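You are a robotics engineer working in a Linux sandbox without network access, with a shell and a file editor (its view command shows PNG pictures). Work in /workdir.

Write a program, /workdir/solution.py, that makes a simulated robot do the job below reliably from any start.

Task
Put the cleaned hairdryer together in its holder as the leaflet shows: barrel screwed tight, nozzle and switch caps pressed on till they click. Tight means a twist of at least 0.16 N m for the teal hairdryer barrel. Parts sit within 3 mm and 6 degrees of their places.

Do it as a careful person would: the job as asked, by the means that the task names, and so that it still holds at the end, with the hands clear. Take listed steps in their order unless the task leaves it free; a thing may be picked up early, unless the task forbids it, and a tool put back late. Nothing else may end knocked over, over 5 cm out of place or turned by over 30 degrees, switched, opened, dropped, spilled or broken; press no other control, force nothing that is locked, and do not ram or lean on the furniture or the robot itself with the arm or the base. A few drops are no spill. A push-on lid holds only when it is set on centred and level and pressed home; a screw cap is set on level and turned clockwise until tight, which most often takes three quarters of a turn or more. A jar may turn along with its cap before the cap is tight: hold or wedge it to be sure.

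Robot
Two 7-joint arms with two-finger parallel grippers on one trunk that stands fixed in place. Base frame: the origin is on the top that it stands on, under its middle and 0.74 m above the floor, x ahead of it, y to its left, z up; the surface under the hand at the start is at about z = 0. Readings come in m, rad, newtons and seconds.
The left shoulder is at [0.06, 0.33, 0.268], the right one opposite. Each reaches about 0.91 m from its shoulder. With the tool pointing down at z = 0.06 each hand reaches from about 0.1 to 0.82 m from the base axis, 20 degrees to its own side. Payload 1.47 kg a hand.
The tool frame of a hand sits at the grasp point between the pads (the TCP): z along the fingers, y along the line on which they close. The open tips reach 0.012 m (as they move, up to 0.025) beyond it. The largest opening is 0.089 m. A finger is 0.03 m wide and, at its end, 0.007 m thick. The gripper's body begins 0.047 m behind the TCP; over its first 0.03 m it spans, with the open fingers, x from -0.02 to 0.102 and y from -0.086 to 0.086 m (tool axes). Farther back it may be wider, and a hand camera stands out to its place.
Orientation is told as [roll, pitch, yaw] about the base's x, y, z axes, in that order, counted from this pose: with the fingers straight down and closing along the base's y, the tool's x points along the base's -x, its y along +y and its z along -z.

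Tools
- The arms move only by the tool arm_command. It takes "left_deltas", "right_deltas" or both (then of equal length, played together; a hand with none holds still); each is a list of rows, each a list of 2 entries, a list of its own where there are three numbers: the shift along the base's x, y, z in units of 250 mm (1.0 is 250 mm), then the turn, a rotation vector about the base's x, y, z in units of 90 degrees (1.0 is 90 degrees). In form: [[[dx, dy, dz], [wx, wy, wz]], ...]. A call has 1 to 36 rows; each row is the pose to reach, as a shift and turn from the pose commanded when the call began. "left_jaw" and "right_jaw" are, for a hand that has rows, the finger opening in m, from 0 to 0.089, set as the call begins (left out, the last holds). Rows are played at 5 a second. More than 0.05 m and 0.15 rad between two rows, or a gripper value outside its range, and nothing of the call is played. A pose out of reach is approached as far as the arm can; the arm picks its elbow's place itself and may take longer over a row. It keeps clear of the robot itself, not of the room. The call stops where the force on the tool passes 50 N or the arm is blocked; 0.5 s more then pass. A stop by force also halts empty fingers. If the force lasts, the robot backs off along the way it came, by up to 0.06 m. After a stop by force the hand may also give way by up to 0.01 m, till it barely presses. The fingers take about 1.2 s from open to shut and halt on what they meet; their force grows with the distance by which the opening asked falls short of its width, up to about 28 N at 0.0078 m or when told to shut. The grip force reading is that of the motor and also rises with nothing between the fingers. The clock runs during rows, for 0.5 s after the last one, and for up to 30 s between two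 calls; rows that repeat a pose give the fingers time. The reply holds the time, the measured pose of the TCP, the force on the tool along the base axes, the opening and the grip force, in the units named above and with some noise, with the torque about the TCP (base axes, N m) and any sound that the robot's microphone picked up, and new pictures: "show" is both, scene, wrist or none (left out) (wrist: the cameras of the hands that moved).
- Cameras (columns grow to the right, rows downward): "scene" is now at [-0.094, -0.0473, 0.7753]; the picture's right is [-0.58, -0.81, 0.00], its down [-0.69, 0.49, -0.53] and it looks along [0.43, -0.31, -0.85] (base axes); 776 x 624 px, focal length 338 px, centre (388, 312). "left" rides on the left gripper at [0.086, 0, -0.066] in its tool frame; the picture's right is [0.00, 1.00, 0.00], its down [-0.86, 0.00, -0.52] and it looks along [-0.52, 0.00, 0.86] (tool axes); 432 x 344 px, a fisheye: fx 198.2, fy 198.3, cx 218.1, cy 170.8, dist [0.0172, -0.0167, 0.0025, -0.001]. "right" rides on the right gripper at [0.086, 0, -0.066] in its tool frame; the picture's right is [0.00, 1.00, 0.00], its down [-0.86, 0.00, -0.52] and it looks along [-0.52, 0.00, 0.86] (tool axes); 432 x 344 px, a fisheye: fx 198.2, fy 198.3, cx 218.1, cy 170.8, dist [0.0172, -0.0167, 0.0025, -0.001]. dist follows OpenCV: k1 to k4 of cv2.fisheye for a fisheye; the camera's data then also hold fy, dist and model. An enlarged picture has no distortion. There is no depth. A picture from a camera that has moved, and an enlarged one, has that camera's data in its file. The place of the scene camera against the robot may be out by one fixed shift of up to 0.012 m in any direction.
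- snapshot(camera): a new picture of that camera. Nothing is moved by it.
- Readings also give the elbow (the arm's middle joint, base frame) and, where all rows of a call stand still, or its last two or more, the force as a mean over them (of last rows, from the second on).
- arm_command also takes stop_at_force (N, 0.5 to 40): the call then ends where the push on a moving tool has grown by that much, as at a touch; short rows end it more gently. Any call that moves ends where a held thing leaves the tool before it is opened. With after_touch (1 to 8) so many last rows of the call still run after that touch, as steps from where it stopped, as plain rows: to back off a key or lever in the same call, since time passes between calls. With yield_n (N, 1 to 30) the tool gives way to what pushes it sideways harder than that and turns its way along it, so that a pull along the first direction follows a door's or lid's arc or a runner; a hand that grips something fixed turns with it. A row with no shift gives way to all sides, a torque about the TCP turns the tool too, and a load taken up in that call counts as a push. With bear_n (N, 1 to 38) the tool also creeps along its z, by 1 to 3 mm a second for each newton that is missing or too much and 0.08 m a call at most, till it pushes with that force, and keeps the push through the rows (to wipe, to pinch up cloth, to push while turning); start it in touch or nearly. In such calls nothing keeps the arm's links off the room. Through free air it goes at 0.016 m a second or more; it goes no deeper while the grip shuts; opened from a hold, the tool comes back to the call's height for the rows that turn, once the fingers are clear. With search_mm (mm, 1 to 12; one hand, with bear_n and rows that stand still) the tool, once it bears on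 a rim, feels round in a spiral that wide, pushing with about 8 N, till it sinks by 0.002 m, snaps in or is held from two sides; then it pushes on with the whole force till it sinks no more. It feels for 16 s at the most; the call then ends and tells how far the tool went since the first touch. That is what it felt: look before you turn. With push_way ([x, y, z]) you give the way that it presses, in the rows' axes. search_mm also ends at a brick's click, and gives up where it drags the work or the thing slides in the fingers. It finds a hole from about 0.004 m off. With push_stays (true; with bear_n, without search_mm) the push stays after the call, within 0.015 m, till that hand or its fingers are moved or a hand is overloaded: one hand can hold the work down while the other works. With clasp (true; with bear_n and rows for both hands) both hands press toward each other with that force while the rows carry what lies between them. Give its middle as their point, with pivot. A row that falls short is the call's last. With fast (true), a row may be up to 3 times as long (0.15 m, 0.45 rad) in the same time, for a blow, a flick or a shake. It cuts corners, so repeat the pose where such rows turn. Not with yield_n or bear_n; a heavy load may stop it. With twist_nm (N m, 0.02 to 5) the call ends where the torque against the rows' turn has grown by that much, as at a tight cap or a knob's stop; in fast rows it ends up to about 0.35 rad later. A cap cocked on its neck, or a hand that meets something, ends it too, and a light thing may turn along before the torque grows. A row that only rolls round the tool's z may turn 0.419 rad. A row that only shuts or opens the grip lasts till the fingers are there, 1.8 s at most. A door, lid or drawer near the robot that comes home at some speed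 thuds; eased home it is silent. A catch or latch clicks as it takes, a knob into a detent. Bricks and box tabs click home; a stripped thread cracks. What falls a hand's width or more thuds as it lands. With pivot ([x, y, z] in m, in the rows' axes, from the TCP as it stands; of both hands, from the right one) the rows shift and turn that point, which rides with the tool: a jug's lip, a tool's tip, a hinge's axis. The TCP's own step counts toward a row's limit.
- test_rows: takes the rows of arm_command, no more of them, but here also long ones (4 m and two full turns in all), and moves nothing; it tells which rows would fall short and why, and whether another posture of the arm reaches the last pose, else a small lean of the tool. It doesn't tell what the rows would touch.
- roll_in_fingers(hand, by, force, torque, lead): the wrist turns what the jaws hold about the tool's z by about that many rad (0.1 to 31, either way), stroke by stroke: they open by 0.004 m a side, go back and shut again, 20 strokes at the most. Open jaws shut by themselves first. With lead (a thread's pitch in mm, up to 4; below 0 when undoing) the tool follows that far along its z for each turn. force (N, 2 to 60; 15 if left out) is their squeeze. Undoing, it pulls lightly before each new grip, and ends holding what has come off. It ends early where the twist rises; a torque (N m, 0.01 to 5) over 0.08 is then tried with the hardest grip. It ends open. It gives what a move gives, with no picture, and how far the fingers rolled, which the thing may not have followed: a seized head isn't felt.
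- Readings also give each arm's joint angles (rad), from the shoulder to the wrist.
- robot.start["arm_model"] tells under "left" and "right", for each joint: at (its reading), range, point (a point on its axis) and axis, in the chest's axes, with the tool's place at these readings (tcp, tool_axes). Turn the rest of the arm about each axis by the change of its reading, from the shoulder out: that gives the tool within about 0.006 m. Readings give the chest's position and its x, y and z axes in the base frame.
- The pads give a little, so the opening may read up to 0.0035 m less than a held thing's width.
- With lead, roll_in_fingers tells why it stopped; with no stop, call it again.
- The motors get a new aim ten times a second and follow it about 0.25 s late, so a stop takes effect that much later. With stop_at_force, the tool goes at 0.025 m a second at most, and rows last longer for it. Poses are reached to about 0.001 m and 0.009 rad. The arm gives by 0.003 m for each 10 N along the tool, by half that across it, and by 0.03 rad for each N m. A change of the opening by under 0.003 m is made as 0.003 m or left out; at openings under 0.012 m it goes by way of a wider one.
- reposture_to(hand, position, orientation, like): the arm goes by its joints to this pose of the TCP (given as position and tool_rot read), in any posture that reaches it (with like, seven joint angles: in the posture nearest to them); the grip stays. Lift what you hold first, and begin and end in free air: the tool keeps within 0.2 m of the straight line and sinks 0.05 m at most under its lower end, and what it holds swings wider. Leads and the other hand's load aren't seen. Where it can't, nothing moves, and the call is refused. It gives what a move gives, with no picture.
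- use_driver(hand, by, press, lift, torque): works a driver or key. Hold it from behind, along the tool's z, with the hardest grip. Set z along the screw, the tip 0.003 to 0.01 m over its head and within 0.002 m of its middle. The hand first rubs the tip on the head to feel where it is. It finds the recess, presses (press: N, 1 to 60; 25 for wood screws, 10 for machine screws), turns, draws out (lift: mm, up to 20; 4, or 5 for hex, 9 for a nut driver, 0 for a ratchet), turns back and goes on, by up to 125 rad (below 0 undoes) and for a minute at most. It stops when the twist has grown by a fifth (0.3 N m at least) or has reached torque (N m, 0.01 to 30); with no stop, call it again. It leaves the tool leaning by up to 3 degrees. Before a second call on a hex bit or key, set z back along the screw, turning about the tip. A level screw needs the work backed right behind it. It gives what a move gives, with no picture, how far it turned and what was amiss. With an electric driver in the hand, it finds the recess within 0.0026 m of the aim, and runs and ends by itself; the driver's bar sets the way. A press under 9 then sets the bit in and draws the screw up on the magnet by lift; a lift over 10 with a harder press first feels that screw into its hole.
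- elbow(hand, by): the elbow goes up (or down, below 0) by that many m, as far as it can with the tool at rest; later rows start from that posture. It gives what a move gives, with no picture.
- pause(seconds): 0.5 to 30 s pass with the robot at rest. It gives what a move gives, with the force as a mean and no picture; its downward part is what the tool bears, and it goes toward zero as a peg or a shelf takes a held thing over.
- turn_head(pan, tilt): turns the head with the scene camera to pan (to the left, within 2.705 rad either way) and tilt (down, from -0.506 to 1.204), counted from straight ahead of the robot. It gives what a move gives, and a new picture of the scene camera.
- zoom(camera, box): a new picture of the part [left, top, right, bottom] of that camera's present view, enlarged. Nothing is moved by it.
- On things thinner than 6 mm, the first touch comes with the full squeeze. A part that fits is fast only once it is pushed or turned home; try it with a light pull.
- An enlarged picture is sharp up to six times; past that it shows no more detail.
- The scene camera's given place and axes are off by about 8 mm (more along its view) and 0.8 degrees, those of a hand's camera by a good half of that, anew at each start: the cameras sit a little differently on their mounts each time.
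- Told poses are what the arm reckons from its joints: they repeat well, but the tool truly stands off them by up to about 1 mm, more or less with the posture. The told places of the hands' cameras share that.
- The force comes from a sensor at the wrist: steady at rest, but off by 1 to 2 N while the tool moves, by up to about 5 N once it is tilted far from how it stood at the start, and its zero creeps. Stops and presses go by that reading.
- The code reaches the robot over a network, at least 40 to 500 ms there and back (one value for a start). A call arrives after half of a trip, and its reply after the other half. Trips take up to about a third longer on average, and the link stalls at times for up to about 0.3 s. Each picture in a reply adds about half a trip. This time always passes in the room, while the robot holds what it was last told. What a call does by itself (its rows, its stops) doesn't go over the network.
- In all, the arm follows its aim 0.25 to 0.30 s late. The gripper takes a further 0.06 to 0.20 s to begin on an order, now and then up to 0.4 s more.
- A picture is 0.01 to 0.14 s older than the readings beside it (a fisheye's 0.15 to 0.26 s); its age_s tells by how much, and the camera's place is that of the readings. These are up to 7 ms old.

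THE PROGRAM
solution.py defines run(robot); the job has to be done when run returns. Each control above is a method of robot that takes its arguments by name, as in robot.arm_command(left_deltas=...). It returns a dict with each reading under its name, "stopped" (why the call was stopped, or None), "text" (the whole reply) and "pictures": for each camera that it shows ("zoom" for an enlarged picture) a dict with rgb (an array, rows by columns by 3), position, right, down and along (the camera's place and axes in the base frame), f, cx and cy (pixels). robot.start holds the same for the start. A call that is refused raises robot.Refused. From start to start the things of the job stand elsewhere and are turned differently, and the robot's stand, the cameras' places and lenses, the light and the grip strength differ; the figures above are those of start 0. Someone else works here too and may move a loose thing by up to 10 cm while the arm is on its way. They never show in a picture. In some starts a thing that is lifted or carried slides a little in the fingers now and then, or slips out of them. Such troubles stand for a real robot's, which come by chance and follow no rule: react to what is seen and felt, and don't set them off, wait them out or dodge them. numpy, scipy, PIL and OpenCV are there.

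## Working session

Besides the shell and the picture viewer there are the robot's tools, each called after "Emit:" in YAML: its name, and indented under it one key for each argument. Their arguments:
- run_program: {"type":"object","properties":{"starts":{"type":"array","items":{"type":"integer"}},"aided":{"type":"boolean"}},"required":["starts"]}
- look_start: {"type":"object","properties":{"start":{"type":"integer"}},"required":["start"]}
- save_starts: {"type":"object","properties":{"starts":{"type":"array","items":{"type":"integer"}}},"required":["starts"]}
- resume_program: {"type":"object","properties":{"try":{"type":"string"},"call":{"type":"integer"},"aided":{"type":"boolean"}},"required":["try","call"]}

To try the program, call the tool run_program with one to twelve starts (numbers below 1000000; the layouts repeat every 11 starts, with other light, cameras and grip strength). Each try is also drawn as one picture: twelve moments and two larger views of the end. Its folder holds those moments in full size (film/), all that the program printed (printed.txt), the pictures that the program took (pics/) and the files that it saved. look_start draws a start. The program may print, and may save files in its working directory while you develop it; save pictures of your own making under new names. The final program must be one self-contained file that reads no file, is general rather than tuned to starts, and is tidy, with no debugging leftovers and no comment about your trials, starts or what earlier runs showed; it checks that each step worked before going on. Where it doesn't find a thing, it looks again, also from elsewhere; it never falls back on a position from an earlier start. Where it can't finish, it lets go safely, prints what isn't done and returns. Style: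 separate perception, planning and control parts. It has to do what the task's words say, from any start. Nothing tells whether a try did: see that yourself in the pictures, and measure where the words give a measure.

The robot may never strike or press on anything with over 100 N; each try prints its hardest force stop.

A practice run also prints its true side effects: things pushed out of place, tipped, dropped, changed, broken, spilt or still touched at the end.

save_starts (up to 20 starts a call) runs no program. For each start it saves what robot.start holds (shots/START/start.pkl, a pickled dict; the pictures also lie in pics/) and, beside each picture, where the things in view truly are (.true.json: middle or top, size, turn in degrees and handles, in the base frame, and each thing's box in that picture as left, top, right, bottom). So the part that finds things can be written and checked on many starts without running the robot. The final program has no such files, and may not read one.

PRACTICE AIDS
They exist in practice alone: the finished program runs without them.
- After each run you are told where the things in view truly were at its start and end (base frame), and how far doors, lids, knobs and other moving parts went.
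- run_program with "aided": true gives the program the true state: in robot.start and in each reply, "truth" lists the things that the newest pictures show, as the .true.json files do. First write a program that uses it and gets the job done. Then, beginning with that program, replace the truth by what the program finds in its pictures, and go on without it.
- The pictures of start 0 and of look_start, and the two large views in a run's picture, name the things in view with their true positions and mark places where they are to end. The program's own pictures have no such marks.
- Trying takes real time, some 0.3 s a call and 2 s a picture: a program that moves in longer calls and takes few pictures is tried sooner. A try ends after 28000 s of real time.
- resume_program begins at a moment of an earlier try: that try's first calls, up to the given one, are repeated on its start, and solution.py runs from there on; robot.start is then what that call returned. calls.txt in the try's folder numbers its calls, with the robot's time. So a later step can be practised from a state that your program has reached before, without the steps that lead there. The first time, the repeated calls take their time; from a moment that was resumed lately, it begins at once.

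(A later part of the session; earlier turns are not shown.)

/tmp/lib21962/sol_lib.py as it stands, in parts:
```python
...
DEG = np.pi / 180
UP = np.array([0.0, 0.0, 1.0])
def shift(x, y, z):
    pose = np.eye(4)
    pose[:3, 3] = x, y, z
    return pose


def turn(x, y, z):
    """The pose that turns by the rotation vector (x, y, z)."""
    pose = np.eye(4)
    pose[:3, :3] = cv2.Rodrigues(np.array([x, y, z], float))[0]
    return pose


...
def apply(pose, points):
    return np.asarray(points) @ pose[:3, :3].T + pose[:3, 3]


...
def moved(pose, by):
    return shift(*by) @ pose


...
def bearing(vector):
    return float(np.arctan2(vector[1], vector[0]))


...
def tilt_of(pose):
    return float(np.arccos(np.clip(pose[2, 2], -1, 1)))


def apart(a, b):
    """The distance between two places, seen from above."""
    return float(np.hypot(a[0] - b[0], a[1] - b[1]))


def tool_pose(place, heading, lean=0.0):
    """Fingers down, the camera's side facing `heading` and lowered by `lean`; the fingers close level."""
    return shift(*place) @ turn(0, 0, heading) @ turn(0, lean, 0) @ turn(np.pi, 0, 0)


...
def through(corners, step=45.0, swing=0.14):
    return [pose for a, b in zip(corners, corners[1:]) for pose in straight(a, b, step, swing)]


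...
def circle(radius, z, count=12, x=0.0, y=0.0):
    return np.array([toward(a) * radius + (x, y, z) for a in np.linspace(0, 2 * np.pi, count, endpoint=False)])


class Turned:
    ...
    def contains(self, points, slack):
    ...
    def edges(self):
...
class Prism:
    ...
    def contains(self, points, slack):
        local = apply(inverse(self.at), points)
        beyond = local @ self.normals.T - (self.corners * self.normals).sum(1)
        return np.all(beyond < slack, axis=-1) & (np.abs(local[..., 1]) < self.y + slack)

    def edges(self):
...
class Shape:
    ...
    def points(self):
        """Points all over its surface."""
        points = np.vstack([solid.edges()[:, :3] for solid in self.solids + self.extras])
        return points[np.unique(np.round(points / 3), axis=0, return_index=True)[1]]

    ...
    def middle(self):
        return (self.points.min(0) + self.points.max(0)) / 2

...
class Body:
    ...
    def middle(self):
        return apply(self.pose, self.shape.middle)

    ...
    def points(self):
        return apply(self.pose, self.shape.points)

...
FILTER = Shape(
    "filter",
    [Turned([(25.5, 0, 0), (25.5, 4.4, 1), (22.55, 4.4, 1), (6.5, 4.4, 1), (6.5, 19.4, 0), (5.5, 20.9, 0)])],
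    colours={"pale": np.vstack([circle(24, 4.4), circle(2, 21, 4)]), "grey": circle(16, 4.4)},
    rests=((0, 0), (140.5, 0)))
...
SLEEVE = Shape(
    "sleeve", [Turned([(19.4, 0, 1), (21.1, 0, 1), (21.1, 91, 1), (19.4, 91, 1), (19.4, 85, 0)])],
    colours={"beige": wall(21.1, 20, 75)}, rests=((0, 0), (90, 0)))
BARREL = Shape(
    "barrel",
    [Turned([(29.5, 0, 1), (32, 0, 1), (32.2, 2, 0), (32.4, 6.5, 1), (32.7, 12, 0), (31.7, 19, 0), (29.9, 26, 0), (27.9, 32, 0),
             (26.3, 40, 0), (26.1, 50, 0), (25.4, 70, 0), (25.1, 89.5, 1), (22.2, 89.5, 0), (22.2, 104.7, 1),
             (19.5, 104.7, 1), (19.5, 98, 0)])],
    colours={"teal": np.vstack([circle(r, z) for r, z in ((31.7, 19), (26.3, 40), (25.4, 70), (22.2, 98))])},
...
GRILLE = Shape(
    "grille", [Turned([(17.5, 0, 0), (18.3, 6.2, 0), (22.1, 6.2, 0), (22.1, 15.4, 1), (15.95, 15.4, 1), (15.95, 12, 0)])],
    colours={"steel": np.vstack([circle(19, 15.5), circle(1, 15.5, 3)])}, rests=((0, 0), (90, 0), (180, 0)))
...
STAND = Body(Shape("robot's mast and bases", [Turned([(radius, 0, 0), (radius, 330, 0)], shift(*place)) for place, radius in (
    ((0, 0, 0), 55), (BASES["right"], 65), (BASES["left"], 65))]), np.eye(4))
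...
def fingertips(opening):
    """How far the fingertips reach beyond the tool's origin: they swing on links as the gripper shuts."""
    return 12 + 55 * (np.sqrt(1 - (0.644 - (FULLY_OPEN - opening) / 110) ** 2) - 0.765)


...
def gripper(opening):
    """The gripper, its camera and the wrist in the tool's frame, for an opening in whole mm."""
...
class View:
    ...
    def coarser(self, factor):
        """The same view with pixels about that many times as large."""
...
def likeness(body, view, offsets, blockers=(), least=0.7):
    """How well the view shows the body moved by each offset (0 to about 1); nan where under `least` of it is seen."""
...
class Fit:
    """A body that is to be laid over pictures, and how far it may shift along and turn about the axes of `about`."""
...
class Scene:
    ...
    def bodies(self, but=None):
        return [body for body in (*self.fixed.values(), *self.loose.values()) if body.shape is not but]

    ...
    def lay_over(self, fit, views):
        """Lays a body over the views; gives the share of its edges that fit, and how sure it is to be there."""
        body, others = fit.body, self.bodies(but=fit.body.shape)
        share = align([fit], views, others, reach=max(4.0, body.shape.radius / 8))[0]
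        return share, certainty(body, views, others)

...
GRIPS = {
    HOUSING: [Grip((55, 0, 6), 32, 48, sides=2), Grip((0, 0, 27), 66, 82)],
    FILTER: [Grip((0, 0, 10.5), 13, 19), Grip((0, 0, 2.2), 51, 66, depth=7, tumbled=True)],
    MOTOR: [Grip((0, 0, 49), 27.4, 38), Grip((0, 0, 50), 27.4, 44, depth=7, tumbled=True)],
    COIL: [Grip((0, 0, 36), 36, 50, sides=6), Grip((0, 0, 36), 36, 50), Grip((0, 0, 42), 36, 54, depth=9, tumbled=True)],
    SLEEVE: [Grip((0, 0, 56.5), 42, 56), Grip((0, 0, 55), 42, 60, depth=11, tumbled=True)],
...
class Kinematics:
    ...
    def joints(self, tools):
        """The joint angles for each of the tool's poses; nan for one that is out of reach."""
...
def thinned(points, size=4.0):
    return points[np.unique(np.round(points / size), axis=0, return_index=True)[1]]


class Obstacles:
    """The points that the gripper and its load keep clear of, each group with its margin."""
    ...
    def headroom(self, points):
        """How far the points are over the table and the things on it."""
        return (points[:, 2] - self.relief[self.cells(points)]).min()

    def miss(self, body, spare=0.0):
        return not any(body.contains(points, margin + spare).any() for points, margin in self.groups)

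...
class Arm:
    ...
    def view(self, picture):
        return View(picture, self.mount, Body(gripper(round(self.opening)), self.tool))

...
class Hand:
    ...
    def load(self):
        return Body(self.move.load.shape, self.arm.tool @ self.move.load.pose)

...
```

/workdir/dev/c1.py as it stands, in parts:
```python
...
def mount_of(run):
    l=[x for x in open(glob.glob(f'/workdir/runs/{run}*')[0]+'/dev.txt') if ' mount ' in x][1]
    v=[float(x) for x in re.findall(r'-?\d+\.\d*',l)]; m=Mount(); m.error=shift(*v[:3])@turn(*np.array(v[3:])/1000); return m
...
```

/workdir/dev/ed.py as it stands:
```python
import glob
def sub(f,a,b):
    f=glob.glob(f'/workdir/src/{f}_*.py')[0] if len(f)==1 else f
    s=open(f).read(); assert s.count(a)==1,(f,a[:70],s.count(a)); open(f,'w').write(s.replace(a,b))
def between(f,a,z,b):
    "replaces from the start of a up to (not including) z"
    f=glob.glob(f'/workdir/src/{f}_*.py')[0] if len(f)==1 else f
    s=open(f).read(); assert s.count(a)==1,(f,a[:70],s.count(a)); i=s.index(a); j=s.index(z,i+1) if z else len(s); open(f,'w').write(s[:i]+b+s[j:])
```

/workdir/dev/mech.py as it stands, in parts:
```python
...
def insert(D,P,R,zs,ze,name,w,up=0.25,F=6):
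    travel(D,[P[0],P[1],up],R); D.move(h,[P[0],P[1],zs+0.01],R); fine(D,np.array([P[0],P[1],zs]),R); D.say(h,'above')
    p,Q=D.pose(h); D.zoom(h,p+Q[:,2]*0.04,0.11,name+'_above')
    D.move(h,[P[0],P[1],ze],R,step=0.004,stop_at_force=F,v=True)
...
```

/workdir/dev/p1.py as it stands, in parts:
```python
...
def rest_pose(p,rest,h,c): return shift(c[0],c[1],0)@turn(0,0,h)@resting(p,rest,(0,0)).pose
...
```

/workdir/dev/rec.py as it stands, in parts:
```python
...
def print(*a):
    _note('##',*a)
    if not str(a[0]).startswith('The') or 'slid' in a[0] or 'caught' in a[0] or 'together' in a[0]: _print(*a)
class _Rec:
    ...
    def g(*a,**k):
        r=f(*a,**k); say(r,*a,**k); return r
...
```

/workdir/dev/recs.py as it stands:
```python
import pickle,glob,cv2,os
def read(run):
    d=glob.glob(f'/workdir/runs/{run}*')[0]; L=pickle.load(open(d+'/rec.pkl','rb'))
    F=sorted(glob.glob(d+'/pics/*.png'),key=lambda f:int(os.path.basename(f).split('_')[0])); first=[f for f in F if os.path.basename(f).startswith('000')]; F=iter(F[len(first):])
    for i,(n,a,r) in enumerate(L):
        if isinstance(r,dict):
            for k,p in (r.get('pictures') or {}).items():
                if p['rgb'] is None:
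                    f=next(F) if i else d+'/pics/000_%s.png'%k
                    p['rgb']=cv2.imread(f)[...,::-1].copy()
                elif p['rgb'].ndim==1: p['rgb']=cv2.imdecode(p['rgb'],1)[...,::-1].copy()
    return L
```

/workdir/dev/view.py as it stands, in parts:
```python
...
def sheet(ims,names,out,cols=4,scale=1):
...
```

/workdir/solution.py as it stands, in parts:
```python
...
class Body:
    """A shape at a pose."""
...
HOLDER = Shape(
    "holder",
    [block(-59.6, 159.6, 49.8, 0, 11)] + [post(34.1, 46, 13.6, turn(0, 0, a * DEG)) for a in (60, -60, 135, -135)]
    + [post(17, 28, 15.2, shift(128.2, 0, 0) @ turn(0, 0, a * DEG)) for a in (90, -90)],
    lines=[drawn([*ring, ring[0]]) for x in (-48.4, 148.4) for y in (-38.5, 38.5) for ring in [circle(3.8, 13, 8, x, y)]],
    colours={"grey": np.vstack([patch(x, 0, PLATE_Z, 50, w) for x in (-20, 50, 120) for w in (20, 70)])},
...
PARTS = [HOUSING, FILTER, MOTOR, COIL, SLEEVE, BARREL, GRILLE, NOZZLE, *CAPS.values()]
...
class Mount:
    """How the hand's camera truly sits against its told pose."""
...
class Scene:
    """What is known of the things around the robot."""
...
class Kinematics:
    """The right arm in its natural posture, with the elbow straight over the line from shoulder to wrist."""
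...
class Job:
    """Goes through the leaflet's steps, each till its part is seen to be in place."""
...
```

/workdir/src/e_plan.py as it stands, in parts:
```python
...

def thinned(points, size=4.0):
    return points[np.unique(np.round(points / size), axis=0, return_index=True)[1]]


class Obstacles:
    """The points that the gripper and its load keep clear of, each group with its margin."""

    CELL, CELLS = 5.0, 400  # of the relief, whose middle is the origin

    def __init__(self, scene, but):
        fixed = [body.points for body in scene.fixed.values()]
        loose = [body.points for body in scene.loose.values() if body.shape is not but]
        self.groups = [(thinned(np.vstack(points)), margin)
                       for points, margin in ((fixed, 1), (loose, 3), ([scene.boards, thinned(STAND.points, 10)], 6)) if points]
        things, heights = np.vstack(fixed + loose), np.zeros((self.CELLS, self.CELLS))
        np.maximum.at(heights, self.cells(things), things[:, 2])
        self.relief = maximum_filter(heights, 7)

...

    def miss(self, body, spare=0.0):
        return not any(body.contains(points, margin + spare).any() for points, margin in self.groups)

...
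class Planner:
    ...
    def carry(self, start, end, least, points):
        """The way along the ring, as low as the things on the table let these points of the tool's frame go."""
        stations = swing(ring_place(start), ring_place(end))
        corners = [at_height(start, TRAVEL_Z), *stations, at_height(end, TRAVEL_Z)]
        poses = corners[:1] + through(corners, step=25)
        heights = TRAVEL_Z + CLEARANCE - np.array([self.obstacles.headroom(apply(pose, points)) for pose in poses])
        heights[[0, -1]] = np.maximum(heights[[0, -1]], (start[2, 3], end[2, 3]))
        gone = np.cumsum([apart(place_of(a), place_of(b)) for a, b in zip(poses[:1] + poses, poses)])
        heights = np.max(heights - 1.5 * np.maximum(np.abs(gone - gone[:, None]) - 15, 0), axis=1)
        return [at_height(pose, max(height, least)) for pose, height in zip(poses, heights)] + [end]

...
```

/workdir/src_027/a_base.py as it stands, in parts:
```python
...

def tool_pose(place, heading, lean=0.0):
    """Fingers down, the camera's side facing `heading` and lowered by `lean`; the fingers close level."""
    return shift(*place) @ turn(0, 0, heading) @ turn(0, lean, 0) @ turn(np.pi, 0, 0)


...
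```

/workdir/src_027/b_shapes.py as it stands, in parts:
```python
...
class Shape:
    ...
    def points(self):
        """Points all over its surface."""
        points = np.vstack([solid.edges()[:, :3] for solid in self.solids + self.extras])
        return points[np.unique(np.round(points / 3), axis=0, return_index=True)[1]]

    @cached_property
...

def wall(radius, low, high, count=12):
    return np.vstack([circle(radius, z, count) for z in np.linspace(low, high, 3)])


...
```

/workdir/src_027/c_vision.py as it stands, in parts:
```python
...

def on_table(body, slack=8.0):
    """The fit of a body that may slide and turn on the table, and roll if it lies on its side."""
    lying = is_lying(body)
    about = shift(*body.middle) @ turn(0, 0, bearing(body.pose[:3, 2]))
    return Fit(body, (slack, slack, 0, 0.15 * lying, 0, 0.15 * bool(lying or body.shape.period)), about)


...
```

```bash
cd /workdir/dev && cat > t5.py <<'E'
from c1 import *
L,V,T=load('028_start45',mount_of('028_start45')); print(T['leaflet'])
ks=[i for i in V if i>len(L)-16]; print(ks)
L2,V2,T2=load('027_start18',mount_of('027_start18')); k2=[i for i in V2 if 410<i<424]; print(T2['leaflet'])
L3,V3,T3=load('028_start44',mount_of('028_start44')); import re
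n=int(re.findall(r'(\d+) INJECT sleeve',open('/workdir/runs/028_start44/dev.txt').read())[0]); k3=[i for i in V3 if n<i<n+16]; print(n,k3)
sheet([V[ks[0]].rgb,V[ks[-2]].rgb,V2[k2[1]].rgb,V2[k2[-2]].rgb]+[V3[k].rgb for k in (k3[0],k3[2],k3[3],k3[5])],list('abcdefgh'),'/workdir/pics/v.png',cols=4)
E
python3 t5.py
```

```text
{'name': 'leaflet', 'centre': [0.586, -0.097, 0.133], 'size': [0.42, 0.193, 0.265], 'yaw': -90.0, 'tilt': 0, 'foot_top_z': [0.0, 0.265]}
[353, 355, 357, 359, 361, 363]
{'name': 'leaflet', 'centre': [0.587, -0.29, 0.133], 'size': [0.42, 0.193, 0.265], 'yaw': -91.0, 'tilt': 0, 'foot_top_z': [0.0, 0.265]}
323 [327, 329, 331, 333, 335, 337]
```

View /workdir/pics/v.png

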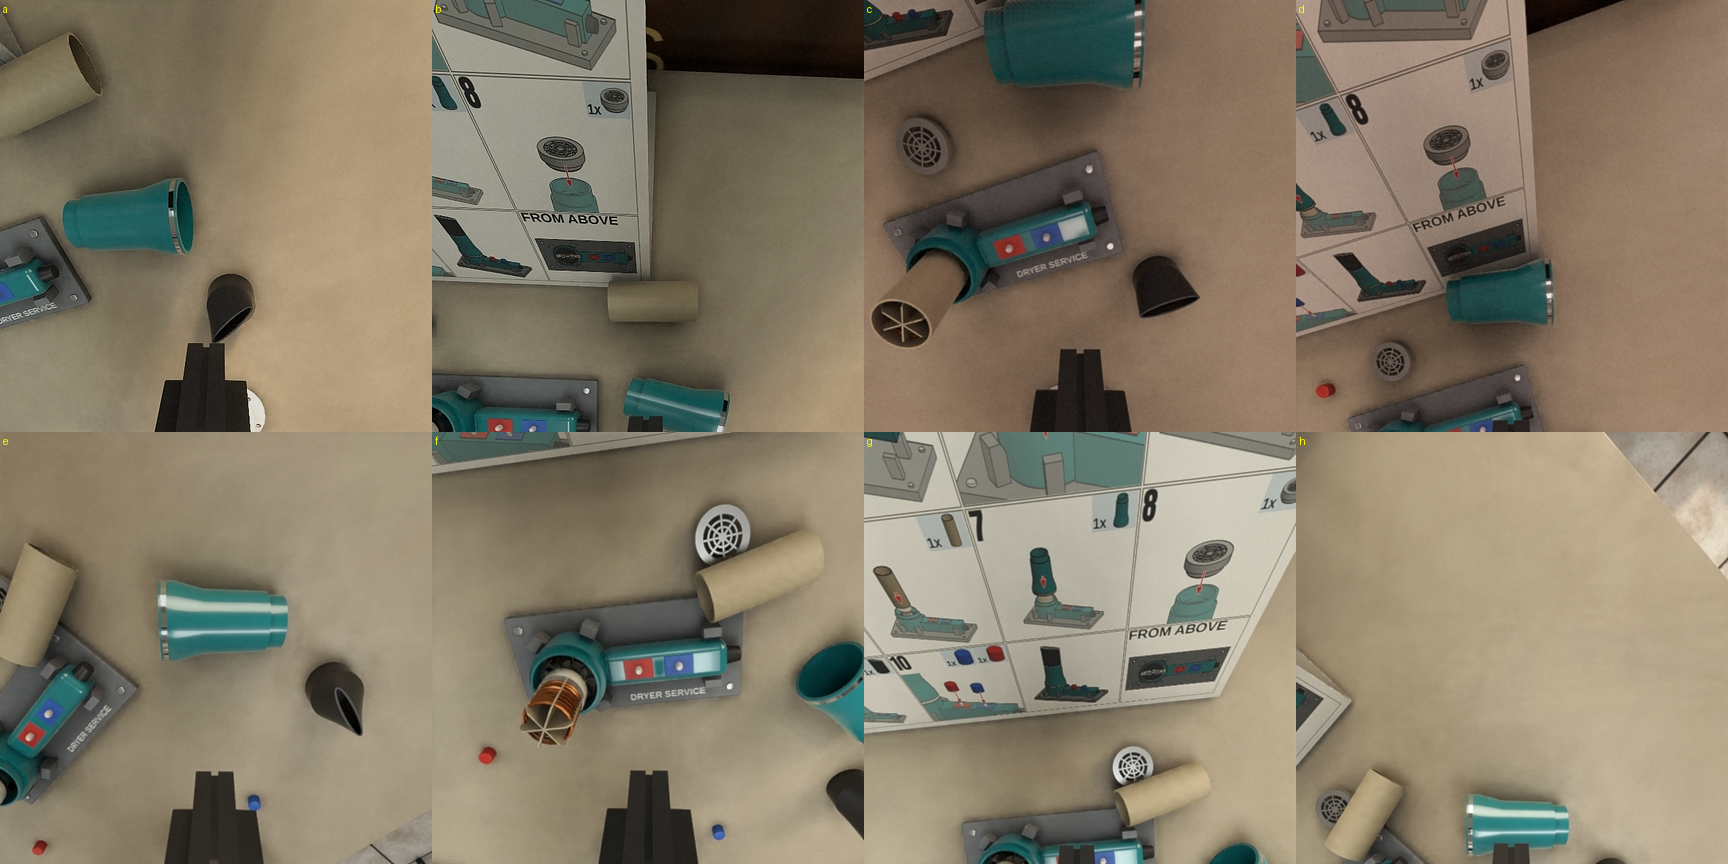

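```bash
cd /workdir/dev && cat > state.py <<'E'
# state.py RUN CALL: replays the run's own program and saves the scene at that call as /workdir/dev/states/RUN_CALL.pkl
import sys,glob,pickle,os,importlib.util,numpy as np
from recs import read
run,upto=sys.argv[1],int(sys.argv[2]); d=glob.glob(f'/workdir/runs/{run}*')[0]
spec=importlib.util.spec_from_file_location('old',d+'/solution.py'); old=importlib.util.module_from_spec(spec); sys.modules['old']=old; spec.loader.exec_module(old)
class Stop(BaseException): pass
class Replay:
    class Refused(Exception): pass
    log=[]
    def __init__(s,L): s.L=L; s.i=0; s.start=L[0][2]
    def __getattr__(s,n):
        def call(**k):
            if s.i>=upto or s.i+1>=len(s.L) or s.L[s.i+1][0]!=n: print('replay ends at',s.i,n); raise Stop
            s.i+=1; return s.L[s.i][2]
        return call
old._print=lambda *a: None
L=read(run); job=old.Job(Replay(L))
try: job.run()
except Stop: pass
sc=job.scene; s0=L[0][2]
st=dict(fixed={k.name:b.pose for k,b in sc.fixed.items()},loose={k.name:b.pose for k,b in sc.loose.items()},boards=sc.boards.round(1),mount=job.arm.mount.error,
  last={k.name:v for k,v in job.scout.last_seen.items()},start={**{k:v for k,v in s0.items() if k not in('pictures','truth','text')},'pictures':{k:{**p,'rgb':p['rgb'].shape} for k,p in s0['pictures'].items()}})
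os.makedirs('states',exist_ok=True); pickle.dump(st,open(f'states/{run}_{upto}.pkl','wb')); print(list(st['fixed']),list(st['loose']),st['last'])
E
cat >> off.py <<'E'
def state_of(name):
    st=pickle.load(open(f'/workdir/dev/states/{name}.pkl','rb')); S={s.name:s for s in PARTS+[HOLDER]}; sc=Scene(); sc.bare=lambda p,r: True
    sc.fixed={S[k]:Body(S[k],v) for k,v in st['fixed'].items()}; sc.loose={S[k]:Body(S[k],v) for k,v in st['loose'].items()}; sc.boards=st['boards']
    m=Mount(); m.error=st['mount']; return sc,Kinematics(st['start']),m,{S[k]:v for k,v in st['last'].items()}
E
grep -n "INJECT\|LOCATED\|PLAN.*None" ../runs/028_start4[2345]/dev.txt | cut -c1-100 | sed 's/.*start//' | awk -F'[: ]' '{k=$1$4$5} !(k in s){s[k]=1;print}' | grep "42.*grille\|43.*filter\|44.*sleeve\|45.*sleeve"
```

```text
42/dev.txt:304:548 INJECT grille 24 28 [ 285. -440.  182.]
42/dev.txt:323:605 LOCATED grille (array([ 430., -390.,   22.]), 90, -180) TRUTH (a
42/dev.txt:324:606 PLAN grille None [-1.26 -0.52 -0.26  2.39 -0.13  1.26  0.13]
43/dev.txt:63:99 INJECT filter 18 22 [ 337. -190.   91.]
43/dev.txt:68:124 LOCATED filter (array([ 336., -190.,   26.]), 1, 99) TRUTH (array
43/dev.txt:110:345 PLAN filter None [-0.81 -0.72 -0.72  2.37 -0.46  1.37  0.44]
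44/dev.txt:192:323 INJECT sleeve 7 25 [ 346. -470.  115.]
44/dev.txt:198:415 LOCATED sleeve (array([-178., -790.,   21.]), 90, 90) TRUTH (arr
45/dev.txt:132:219 INJECT sleeve 4 20 [ 367. -214.  118.]
45/dev.txt:137:233 LOCATED sleeve (array([ 476., -311.,   21.]), 90, -88) TRUTH (ar
45/dev.txt:138:234 PLAN sleeve None [ 0.26 -0.51 -0.21  2.39 -0.11  1.26  0.1 ]
```

```bash
cd /workdir/dev && (python3 state.py 028_start45 233 & python3 state.py 027_start18 423; wait; python3 state.py 028_start44 338 & python3 state.py 028_start43 124; wait;  python3 state.py 028_start42 575) 2>&1 | cut -c1-260
cat > t6.py <<'E'
from off import *
for name,part in (('028_start45_233',SLEEVE),('027_start18_423',BARREL)):
    sc,K,m,last=state_of(name); b=sc.loose.get(part); print(name,b and b.middle)
    B=sc.boards; near=B[np.abs(B[:,1]-(b.middle[1] if b else -447)-30)<8]; print(' board',[near[np.abs(near[:,2]-z).argmin()].round().tolist() for z in (0,100,200)],'y from',B[:,1].min())
for x,y in ((474,-312),(474,-100),(474,-500)):
  for roll in (0,10,20,30,40):
    out=[]
    for h in (90,-90):
        t=shift(x,y,40)@turn(0,-roll*DEG,0)@tool_pose((0,0,0),h*DEG)@shift(0,0,-25); out.append(K.joints([t])[0].round(2))
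    print(x,y,roll,*out)
E
python3 t6.py
```

```text
replay ends at 233 arm_command
['holder', 'housing', 'filter', 'motor', 'coil'] ['barrel', 'grille', 'nozzle', 'red cap', 'blue cap', 'sleeve'] {'filter': array([266.1 , -74.97,   0.  ]), 'sleeve': array([ 366.51, -213.9 ,    0.  ])}
replay ends at 379 arm_command
['holder', 'housing', 'filter', 'motor', 'coil', 'sleeve'] ['grille', 'nozzle', 'red cap', 'blue cap', 'barrel'] {}
replay ends at 124 arm_command
['holder', 'housing'] ['motor', 'coil', 'sleeve', 'barrel', 'grille', 'nozzle', 'red cap', 'blue cap', 'filter'] {'filter': array([ 337.27, -190.47,    0.  ])}
replay ends at 338 arm_command
['holder', 'housing', 'filter', 'motor', 'coil'] ['barrel', 'grille', 'nozzle', 'blue cap', 'red cap'] {'housing': array([ 315.28, -280.31,    0.  ]), 'red cap': array([ 254.94, -193.04,    0.  ]), 'filter': array([ 303.96, -183.69,    0.  ]), 'coil': array([ 
replay ends at 575 arm_command
['holder', 'housing', 'filter', 'motor', 'coil', 'sleeve', 'barrel'] ['nozzle', 'blue cap', 'red cap'] {'housing': array([ 211.58, -575.46,    0.  ]), 'red cap': array([  80.98, -157.43,    0.  ]), 'filter': array([ 311.24, -385.46,    0.  ]), 'motor': array([
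028_start45_233 [ 475.58 -310.85   21.1 ]
 board [[488.0, -282.0, 0.0], [548.0, -282.0, 104.0], [602.0, -282.0, 200.0]] y from -331.9
027_start18_423 [ 250.06 -647.28   52.35]Traceback (most recent call last):
  File "/workdir/dev/t6.py", line 4, in <module>
    B=sc.boards; near=B[np.abs(B[:,1]-(b.middle[1] if b else -447)-30)<8]; print(' board',[near[np.abs(near[:,2]-z).argmin()].round().tolist() for z in (0,100,200)],'y from',B[:,1].min())
                                                                                                ~~~~~~~~~~~~~~~~~~~~~~~~~~^^
ValueError: attempt to get argmin of an empty sequence
```

```bash
cd /workdir/dev && cat > t6.py <<'E'
from p1 import *
import pickle
st=pickle.load(open('states/027_start18_423.pkl','rb')); st['loose']['barrel']=rest_pose(BARREL,(95.6,0),90*DEG,(463,-447)); pickle.dump(st,open('states/027_start18_423.pkl','wb'))
for name,part in (('028_start45_233',SLEEVE),('027_start18_423',BARREL)):
    sc,K,m,last=state_of(name); b=sc.loose.get(part); print(name,b and b.middle)
    B=sc.boards; near=B[np.abs(B[:,1]-b.middle[1]-30)<8]; print(' board',[near[np.abs(near[:,2]-z).argmin()].round().tolist() for z in (0,100,200)],'y from',B[:,1].min())
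    O=Obstacles(sc,part); g=GRIPS[part][-1]
    for op in (g.opening,g.opening-8):
     for depth in (g.depth,5):
      out=[]
      for roll in (0,10,20,30,40):
        t=shift(*apply(b.pose,g.point))@turn(0,-roll*DEG,0)@tool_pose((0,0,0),90*DEG)@shift(0,0,depth-fingertips(g.width)); h=Body(gripper(op),t)
        clear=next((m for m in (12,9,6,3,0,-3) if not h.contains(B,m).any()),-9); out.append((roll,clear,round(h.points[:,2].min())))
      print(op,depth,out)
for x,y in ((474,-312),(474,-100),(474,-500)):
  for roll in (0,10,20,30,40):
    out=[]
    for h in (90,-90):
        t=shift(x,y,20)@turn(0,-roll*DEG,0)@tool_pose((0,0,0),h*DEG)@shift(0,0,-15); out.append(K.joints([t])[0].round(2))
    print(x,y,roll,*out)
E
python3 t6.py
```

```text
028_start45_233 [ 475.58 -310.85   21.1 ]
 board [[488.0, -282.0, 0.0], [548.0, -282.0, 104.0], [602.0, -282.0, 200.0]] y from -331.9
60 11 [(0, -9, 13), (10, -9, 7), (20, -3, 1), (30, -3, -4), (40, 0, -9)]
60 5 [(0, -9, 19), (10, -9, 13), (20, -3, 6), (30, 0, 1), (40, 3, -4)]
52 11 [(0, -9, 11), (10, -9, 6), (20, -3, 1), (30, 0, -4), (40, 0, -8)]
52 5 [(0, -9, 17), (10, -3, 12), (20, 0, 6), (30, 0, 1), (40, 6, -3)]
027_start18_423 [ 463.   -447.     28.61]
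 board [[485.0, -421.0, 0.0], [545.0, -422.0, 104.0], [600.0, -423.0, 199.0]] y from -523.6
72 16 [(0, -9, 16), (10, -3, 8), (20, -3, 2), (30, 0, -4), (40, 3, -9)]
72 5 [(0, -9, 27), (10, -3, 19), (20, 3, 12), (30, 6, 5), (40, 12, -1)]
64 16 [(0, -9, 14), (10, -9, 7), (20, -3, 1), (30, 0, -4), (40, 6, -8)]
64 5 [(0, -3, 25), (10, 0, 18), (20, 3, 11), (30, 6, 5), (40, 12, 0)]
474 -312 0 [ 0.04  0.19  0.    2.45  0.    0.5  -1.53] [0.04 0.19 0.   2.45 0.   0.5  1.61]
474 -312 10 [ 0.04  0.13  0.    2.61 -0.03  0.22 -1.5 ] [ 0.04  0.13  0.    2.61 -0.03  0.22  1.64]
474 -312 20 [nan nan nan nan nan nan nan] [nan nan nan nan nan nan nan]
474 -312 30 [ 0.09  0.21  0.    2.85  0.1  -0.44 -1.59] [ 0.09  0.21  0.    2.85  0.1  -0.44  1.55]
474 -312 40 [ 0.09  0.38  0.    2.9   0.08 -0.83 -1.55] [ 0.09  0.38  0.    2.9   0.08 -0.83  1.59]
474 -100 0 [ 0.51  0.34  0.    2.23 -0.    0.57 -1.06] [ 0.51  0.34  0.    2.23 -0.    0.57  2.08]
474 -100 10 [ 0.52  0.28  0.    2.37 -0.26  0.34 -0.82] [ 0.52  0.28  0.    2.37 -0.26  0.34  2.32]
474 -100 20 [ 0.47  0.27  0.    2.43 -0.89  0.2  -0.24] [ 0.47  0.27  0.    2.43 -0.89  0.2   2.9 ]
474 -100 30 [ 0.48  0.28  0.    2.4  -1.62  0.23  0.47] [ 0.48  0.28  0.    2.4  -1.62  0.23  3.61]
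474 -100 40 [ 0.56  0.27  0.    2.43 -2.02  0.39  0.93] [ 0.56  0.27  0.    2.43 -2.02  0.39  4.07]
474 -500 0 [-0.39  0.27  0.    2.33  0.    0.54 -1.96] [-0.39  0.27  0.    2.33  0.    0.54  1.18]
474 -500 10 [-0.39  0.22  0.    2.48  0.23  0.29 -2.18] [-0.39  0.22  0.    2.48  0.23  0.29  0.96]
474 -500 20 [-0.31  0.21  0.    2.53  0.99  0.12 -2.85] [-0.31  0.21  0.    2.53  0.99  0.13  0.29]
474 -500 30 [-0.32  0.23  0.    2.46  1.87  0.17 -3.72] [-0.32  0.23  0.    2.46  1.87  0.17 -0.58]
474 -500 40 [-0.42  0.21  0.    2.51  2.27  0.35 -4.2 ] [-0.42  0.21  0.    2.51  2.27  0.35 -1.06]
```

```bash
cd /workdir && python3 - <<'E'
import sys; sys.path.insert(0,'/workdir/dev')
from ed import *
# thinned moves to the geometry part
sub('e','''def thinned(points, size=4.0):
    return points[np.unique(np.round(points / size), axis=0, return_index=True)[1]]


''','')
sub('a','''def tool_pose(place''','''def thinned(points, size=4.0):
    return points[np.unique(np.round(points / size), axis=0, return_index=True)[1]]


def tool_pose(place''')
sub('b','''        points = np.vstack([solid.edges()[:, :3] for solid in self.solids + self.extras])
        return points[np.unique(np.round(points / 3), axis=0, return_index=True)[1]]
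''','''        return thinned(np.vstack([solid.edges()[:, :3] for solid in self.solids + self.extras]), 3)
''')
sub('b','''def wall(radius''','''class Relief:
    """How high some bodies reach over each place of the table, once they are widened by `margin`."""

    CELL, CELLS = 2.5, 800  # its middle is the origin

    def __init__(self, bodies, margin=0):
        heights = np.zeros((self.CELLS, self.CELLS), np.float32)
        for body in bodies:
            box = zip(body.points.min(0) - 1, body.points.max(0) + 1)
            grid = np.mgrid[[slice(low, high, 2) for low, high in box]].reshape(3, -1).T
            filling = np.vstack([grid[body.contains(grid)], body.points])
            np.maximum.at(heights, self.cells(filling), filling[:, 2])
        self.heights = maximum_filter(heights, 2 * int(margin / self.CELL) + 1)

    def cells(self, points):
        return tuple(np.clip(points[..., i] / self.CELL + self.CELLS / 2, 0, self.CELLS - 1).astype(int) for i in (0, 1))

    def gaps(self, points):
        """How far the points are over it."""
        return points[..., 2] - self.heights[self.cells(points)]


def wall(radius''')
between('e','''    CELL, CELLS = 5.0, 400''','''    def miss(self''','''    def __init__(self, scene, but):
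        fixed = [body.points for body in scene.fixed.values()]
        loose = [body.points for body in scene.loose.values() if body.shape is not but]
        groups = (fixed, 1), (loose, 3), ([scene.boards, thinned(STAND.points, 10)], 6)
        self.groups = [(thinned(np.vstack(points)), margin) for points, margin in groups if points]
        self.relief = Relief(scene.bodies(but), margin=15)

''')
sub('e',"np.array([self.obstacles.headroom(apply(pose, points)) for pose in poses])","np.array([relief.gaps(apply(pose, points)).min() for pose in poses])")
sub('e',"        poses = corners[:1] + through(corners, step=25)\n","        poses, relief = corners[:1] + through(corners, step=25), self.obstacles.relief\n")
sub('c','''def on_table(body''','''def attitudes(shape, step):
    """Poses about `step` rad apart, in which a shape may be turned about its middle."""
    def around(span, lever):
        return np.linspace(0, span, int(span * lever / step) + 1, endpoint=False)

    for tilt in np.arange(0, np.pi + step / 2 if len(shape.rests) > 1 else 0.6, step):
        spins, headings = around(shape.period, np.sin(tilt) / 2), around(2 * np.pi, 1 if shape.period else np.sin(tilt))
        for spin, heading in product(spins, headings):
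            yield turn(0, 0, heading) @ turn(0, tilt, 0) @ turn(0, 0, spin) @ shift(*-shape.middle)


def perches(points, places, relief, give):
    """The shifts over the places by which a body of these points would rest on the relief, wholly or in part.

    It touches where it is less than `give` over the relief, and it has to touch on all sides of the origin.
    """
    gaps = relief.gaps(places[:, None] + points)
    lowest = gaps.min(1)
    sides = (gaps < lowest[:, None] + give) @ (points @ circle(1, 0, 8).T > -give)
    return (places - np.outer(lowest, UP))[sides.all(1) & (lowest < points[:, 2].min() - 2)]


def perched_sightings(shape, views, relief, centre, spread, most=10):
    """The likeliest poses in which a shape lies on other things, or leans on them, within `spread` of `centre`."""
    grain = float(np.clip(shape.radius / 28, 0.9, 3))
    views, step, found = [view.coarser(grain / view.grain(view.ground)) for view in views], 2.5 * grain, []
    tile = np.mgrid[-50:50:step, -50:50:step, :1].reshape(3, -1).T
    tiles = [tile + centre + (x, y, 0) for x, y in product(np.arange(50 - spread, spread, 100), repeat=2)]
    tiles = [tile[relief.gaps(tile[:, None] + shape.radius * np.vstack([circle(1, 0), circle(0.5, 0)])).min(1) < 0]
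             for tile in tiles]
    sample = thinned(shape.points, 1.3 * step)
    for pose, tile in product(attitudes(shape, 2.3 * step / shape.radius), filter(len, tiles)):
        shifts = perches(apply(pose, sample), tile, relief, give=step)
        if len(shifts):
            trial = Body(shape, moved(pose, shifts.mean(0)))
            scores = np.array([likeness(trial, view, shifts - shifts.mean(0)) for view in views])
            merits = np.nansum(scores, axis=0) / (np.isfinite(scores).sum(0) + 1)
            found.append((merits.max(), Body(shape, moved(pose, shifts[merits.argmax()]))))
    best = []
    for _, body in sorted(found, key=lambda pair: -pair[0]):
        if len(best) < most and sum(apart(body.middle, other.middle) < 10 for other in best) < 3:
            best.append(body)
    return best


def on_table(body''')
E
cd dev; cat > t7.py <<'E'
from c1 import *
cases={'s':('028_start44','028_start44_338',SLEEVE,324,345,(346,-470)),'g':('028_start42','028_start42_575',GRILLE,549,575,(285,-440)),'f':('028_start43','028_start43_124',FILTER,100,124,(337,-190))}
for k in sys.argv[1]:
    run,name,part,a,b,at=cases[k]; sc,K,m,last=state_of(name); sc.loose.pop(part,None); L,V,T=load(run,m); vs=views(V,a,b)
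    tr=[x for v in vs for x in v.truth if part.name in x['name']][-1]; print(part.name,len(vs),tr['centre'],tr['tilt'],tr['yaw'])
    t=time.time(); R=Relief(sc.bodies()); print('relief %.1f'%(time.time()-t))
    S=perched_sightings(part,vs,R,np.array([*at,0.]),150); print('%.0f s'%(time.time()-t))
    for b in S:
        s0='%s t%.0f h%.0f'%(b.middle.round(),tilt_of(b.pose)/DEG,bearing(b.pose[:3,2])/DEG)
        r=sc.lay_over(Fit(b,(4,4,5,0.15,0.15,0.15*bool(part.period)),shift(*b.middle)@shift(*-b.place)@b.pose),vs)
        print(s0,'->',b.middle.round(),'t%.0f h%.0f'%(tilt_of(b.pose)/DEG,bearing(b.pose[:3,2])/DEG),'s%.2f c%.2f'%r)
E
python3 t7.py s > /tmp/a.txt 2>&1 & python3 t7.py gf; wait; cat /tmp/a.txt
```

```text
grille 11 [0.287, -0.443, 0.166] 19 169.0
relief 0.2
28 s
[ 289. -443.  169.] t13 h154 -> [ 287. -443.  167.] t20 h137 s0.90 c0.71
[ 287. -443.  168.] t13 h103 -> [ 287. -443.  167.] t20 h137 s0.89 c0.67
[ 307. -550.   55.] t101 h0 -> [ 308. -550.   56.] t101 h4 s0.54 c0.35
[ 287. -443.  168.] t0 h0 -> [ 286. -443.  166.] t5 h-1 s0.48 c0.52
[ 318. -498.   32.] t114 h-14 -> [ 318. -497.   29.] t121 h-20 s0.38 c0.14
[ 318. -522.   32.] t114 h0 -> [ 318. -524.   31.] t113 h1 s0.34 c0.24
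[ 309. -547.   54.] t101 h13 -> [ 309. -548.   56.] t100 h16 s0.46 c0.30
[ 318. -536.   32.] t114 h14 -> [ 317. -537.   35.] t115 h14 s0.36 c0.29
[ 320. -522.   29.] t63 h180 -> [ 319. -524.   32.] t66 h-179 s0.37 c0.36
[ 420. -422.   36.] t89 h0 -> [ 421. -423.   35.] t91 h-2 s0.54 c0.25
filter 10 [0.328, -0.168, 0.077] 0 173.0
relief 0.1
27 s
[ 329. -169.   76.] t0 h0 -> [ 328. -168.   77.] t1 h101 s0.94 c0.90
[ 329. -169.   76.] t12 h-51 -> [ 328. -168.   77.] t1 h112 s0.95 c0.90
[ 329. -169.   76.] t12 h103 -> [ 328. -168.   77.] t1 h114 s0.94 c0.90
[ 297. -276.   37.] t71 h-174 -> [ 297. -275.   37.] t71 h-175 s0.58 c0.22
[ 309. -264.   34.] t106 h0 -> [ 308. -264.   32.] t105 h-2 s0.72 c0.34
[ 297. -276.   36.] t82 h-174 -> [ 296. -276.   37.] t81 h-172 s0.51 c0.16
[ 339. -164.   77.] t141 h36 -> [ 338. -163.   76.] t140 h31 s0.61 c0.32
[ 309. -278.   32.] t106 h12 -> [ 310. -277.   34.] t106 h8 s0.73 c0.31
[ 287. -159.   37.] t71 h174 -> [ 287. -158.   38.] t71 h174 s0.42 c0.13
[ 294. -264.   36.] t82 h174 -> [ 295. -266.   35.] t85 h180 s0.65 c0.22
sleeve 9 [0.398, -0.455, 0.028] 80 46.0
relief 0.3
21 s
[ 395. -453.   29.] t82 h105 -> [ 398. -455.   28.] t80 h103 s0.86 c0.80
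[ 432. -420.   64.] t12 h103 -> [ 428. -419.   62.] t7 h102 s0.35 c0.32
[ 409. -384.   53.] t12 h51 -> [ 411. -386.   51.] t14 h52 s0.30 c0.33
[ 432. -420.   65.] t165 h-80 -> [ 428. -419.   65.] t168 h-81 s0.34 c0.25
[ 423. -439.   65.] t165 h40 -> [ 420. -438.   61.] t165 h40 s0.33 c0.10
[ 423. -444.   62.] t153 h51 -> [ 420. -444.   59.] t157 h58 s0.34 c0.20
[ 432. -421.   64.] t12 h103 -> [ 429. -419.   62.] t8 h105 s0.34 c0.31
[ 327. -616.   37.] t71 h124 -> [ 328. -612.   38.] t75 h127 s0.32 c0.32
[ 395. -457.   30.] t82 h93 -> [ 398. -455.   28.] t80 h103 s0.86 c0.80
[ 427. -439.   63.] t24 h-138 -> [ 426. -439.   66.] t24 h-137 s0.33 c0.22
```

```bash
cd /workdir && python3 - <<'E'
import re,glob,collections,numpy as np
D=collections.defaultdict(list)
for f in glob.glob('runs/02[6-8]*/dev.txt'):
    ls=open(f).read().split('\n')
    for a,b in zip(ls,ls[1:]):
        m=re.match(r'\d+ seated (.*) True',b)
        if m: D[m[1]].append([float(x) for x in re.findall(r'share (\S+) c (\S+)',a)[0]])
for k,v in D.items(): v=np.array(v); print(k,len(v),'share',v[:,0].min(),np.median(v[:,0]),'c',np.nanmin(v[:,1]),np.nanmedian(v[:,1]),np.isnan(v[:,1]).sum())
E
grep "laid motor 4" runs/028_start41/dev.txt; grep "laid filter 4" runs/028_start43/dev.txt | head -3; grep "laid grille 4" runs/028_start42/dev.txt | head -3;  grep -h "laid" runs/028_start4[234]/dev.txt | awk '$4>10 && $1>100' | awk '{print $3,$(NF-2),$NF}' | sort | uniq -c | sort -k3 -r | head -8
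```

```text
housing 16 share 0.8 0.89 c 0.57 0.665 0
filter 15 share 0.69 0.9 c 0.16 0.21 0
motor 15 share 0.57 0.87 c 0.56 0.61 0
coil 14 share 0.65 0.73 c 0.54 0.58 0
sleeve 12 share 0.79 0.895 c 0.85 0.91 0
barrel 10 share 0.64 0.865 c 0.42 0.655 0
grille 9 share 0.72 0.97 c 0.67 0.7 0
nozzle 9 share 0.72 0.81 c 0.64 0.73 0
red cap 9 share 0.72 0.86 c 0.52 0.7 0
blue cap 9 share 0.79 0.83 c 0.65 0.76 0
212 laid motor 4 [ 335.45 -238.76   54.82] tilt 1 share 0.46 c -0.01
254 laid motor 4 [ 336.1  -238.26   53.87] tilt 1 share 0.45 c 0.02
124 laid filter 4 [ 336.4  -189.92   26.19] tilt 1 share 0.52 c 0.02
166 laid filter 4 [ 337.2  -190.09   25.28] tilt 1 share 0.49 c 0.05
208 laid filter 4 [ 336.06 -190.59   25.29] tilt 1 share 0.44 c 0.04
566 laid grille 4 [ 285.49 -441.69  161.88] tilt 0 share 0.38 c 0.57
      2 red 1.00 0.81
      2 red 1.00 0.77
      1 red 1.00 0.57
      1 red 1.00 0.54
      1 blue 0.99 0.62
      1 blue 0.97 0.30
      1 blue 0.86 0.38
      1 red 0.82 0.70
```

```bash
cd /workdir; ls; ls dev dev/states src; wc -l src/*; cat dev/build.sh
```

```text
__pycache__
dev
pics
runs
shots
solution.py
src
src_022
src_025
src_027
start0
dev:
M1.pkl
Q1.pkl
Q2.pkl
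base.py
build.sh
c1.py
c2.py
cal_016.pkl
cal_017_start26.pkl
cal_017_start27.pkl
cal_017_start34.pkl
dims.py
e1.py
e10.py
e2.py
e3.py
e4.py
e5.py
e6.py
e7.py
e8.py
e9.py
ed.py
exp1.py
inject.py
kin.py
lg.sh
lib.py
m1.py
m2.py
m3.py
m4.py
m5.py
m6.py
m7.py
m8.py
meas.py
mech.py
mem.py
model1.py
off.py
p1.py
p2.py
p3.py
p4.py
p5.py
pr.sh
q.py
r1.py
r2.py
rec.py
recs.py
replay.py
rv.py
s1.py
state.py
states
t1.py
t10.py
t11.py
t12.py
t13.py
t14.py
t2.py
t3.py
t4.py
t5.py
t6.py
t7.py
t8.py
t9.py
tr.py
v1.py
v2.py
view.py

dev/states:
027_start18_423.pkl
028_start42_575.pkl
028_start43_124.pkl
028_start44_338.pkl
028_start45_233.pkl

src:
a_base.py
b_shapes.py
c_vision.py
d_scene.py
e_plan.py
f_arm.py
g_scout.py
h_hand.py
i_job.py
  115 src/a_base.py
  299 src/b_shapes.py
  465 src/c_vision.py
  123 src/d_scene.py
  354 src/e_plan.py
  163 src/f_arm.py
  130 src/g_scout.py
  155 src/h_hand.py
  111 src/i_job.py
 1915 total
#!/bin/bash
cd /workdir
if [ "$1" = clean ]; then cat src/[a-z]_*.py > solution.py; else cat src/[a-z]_*.py dev/rec.py ${1:+dev/$1.py} > solution.py; fi
python3 -m py_compile solution.py && wc -l solution.py
```

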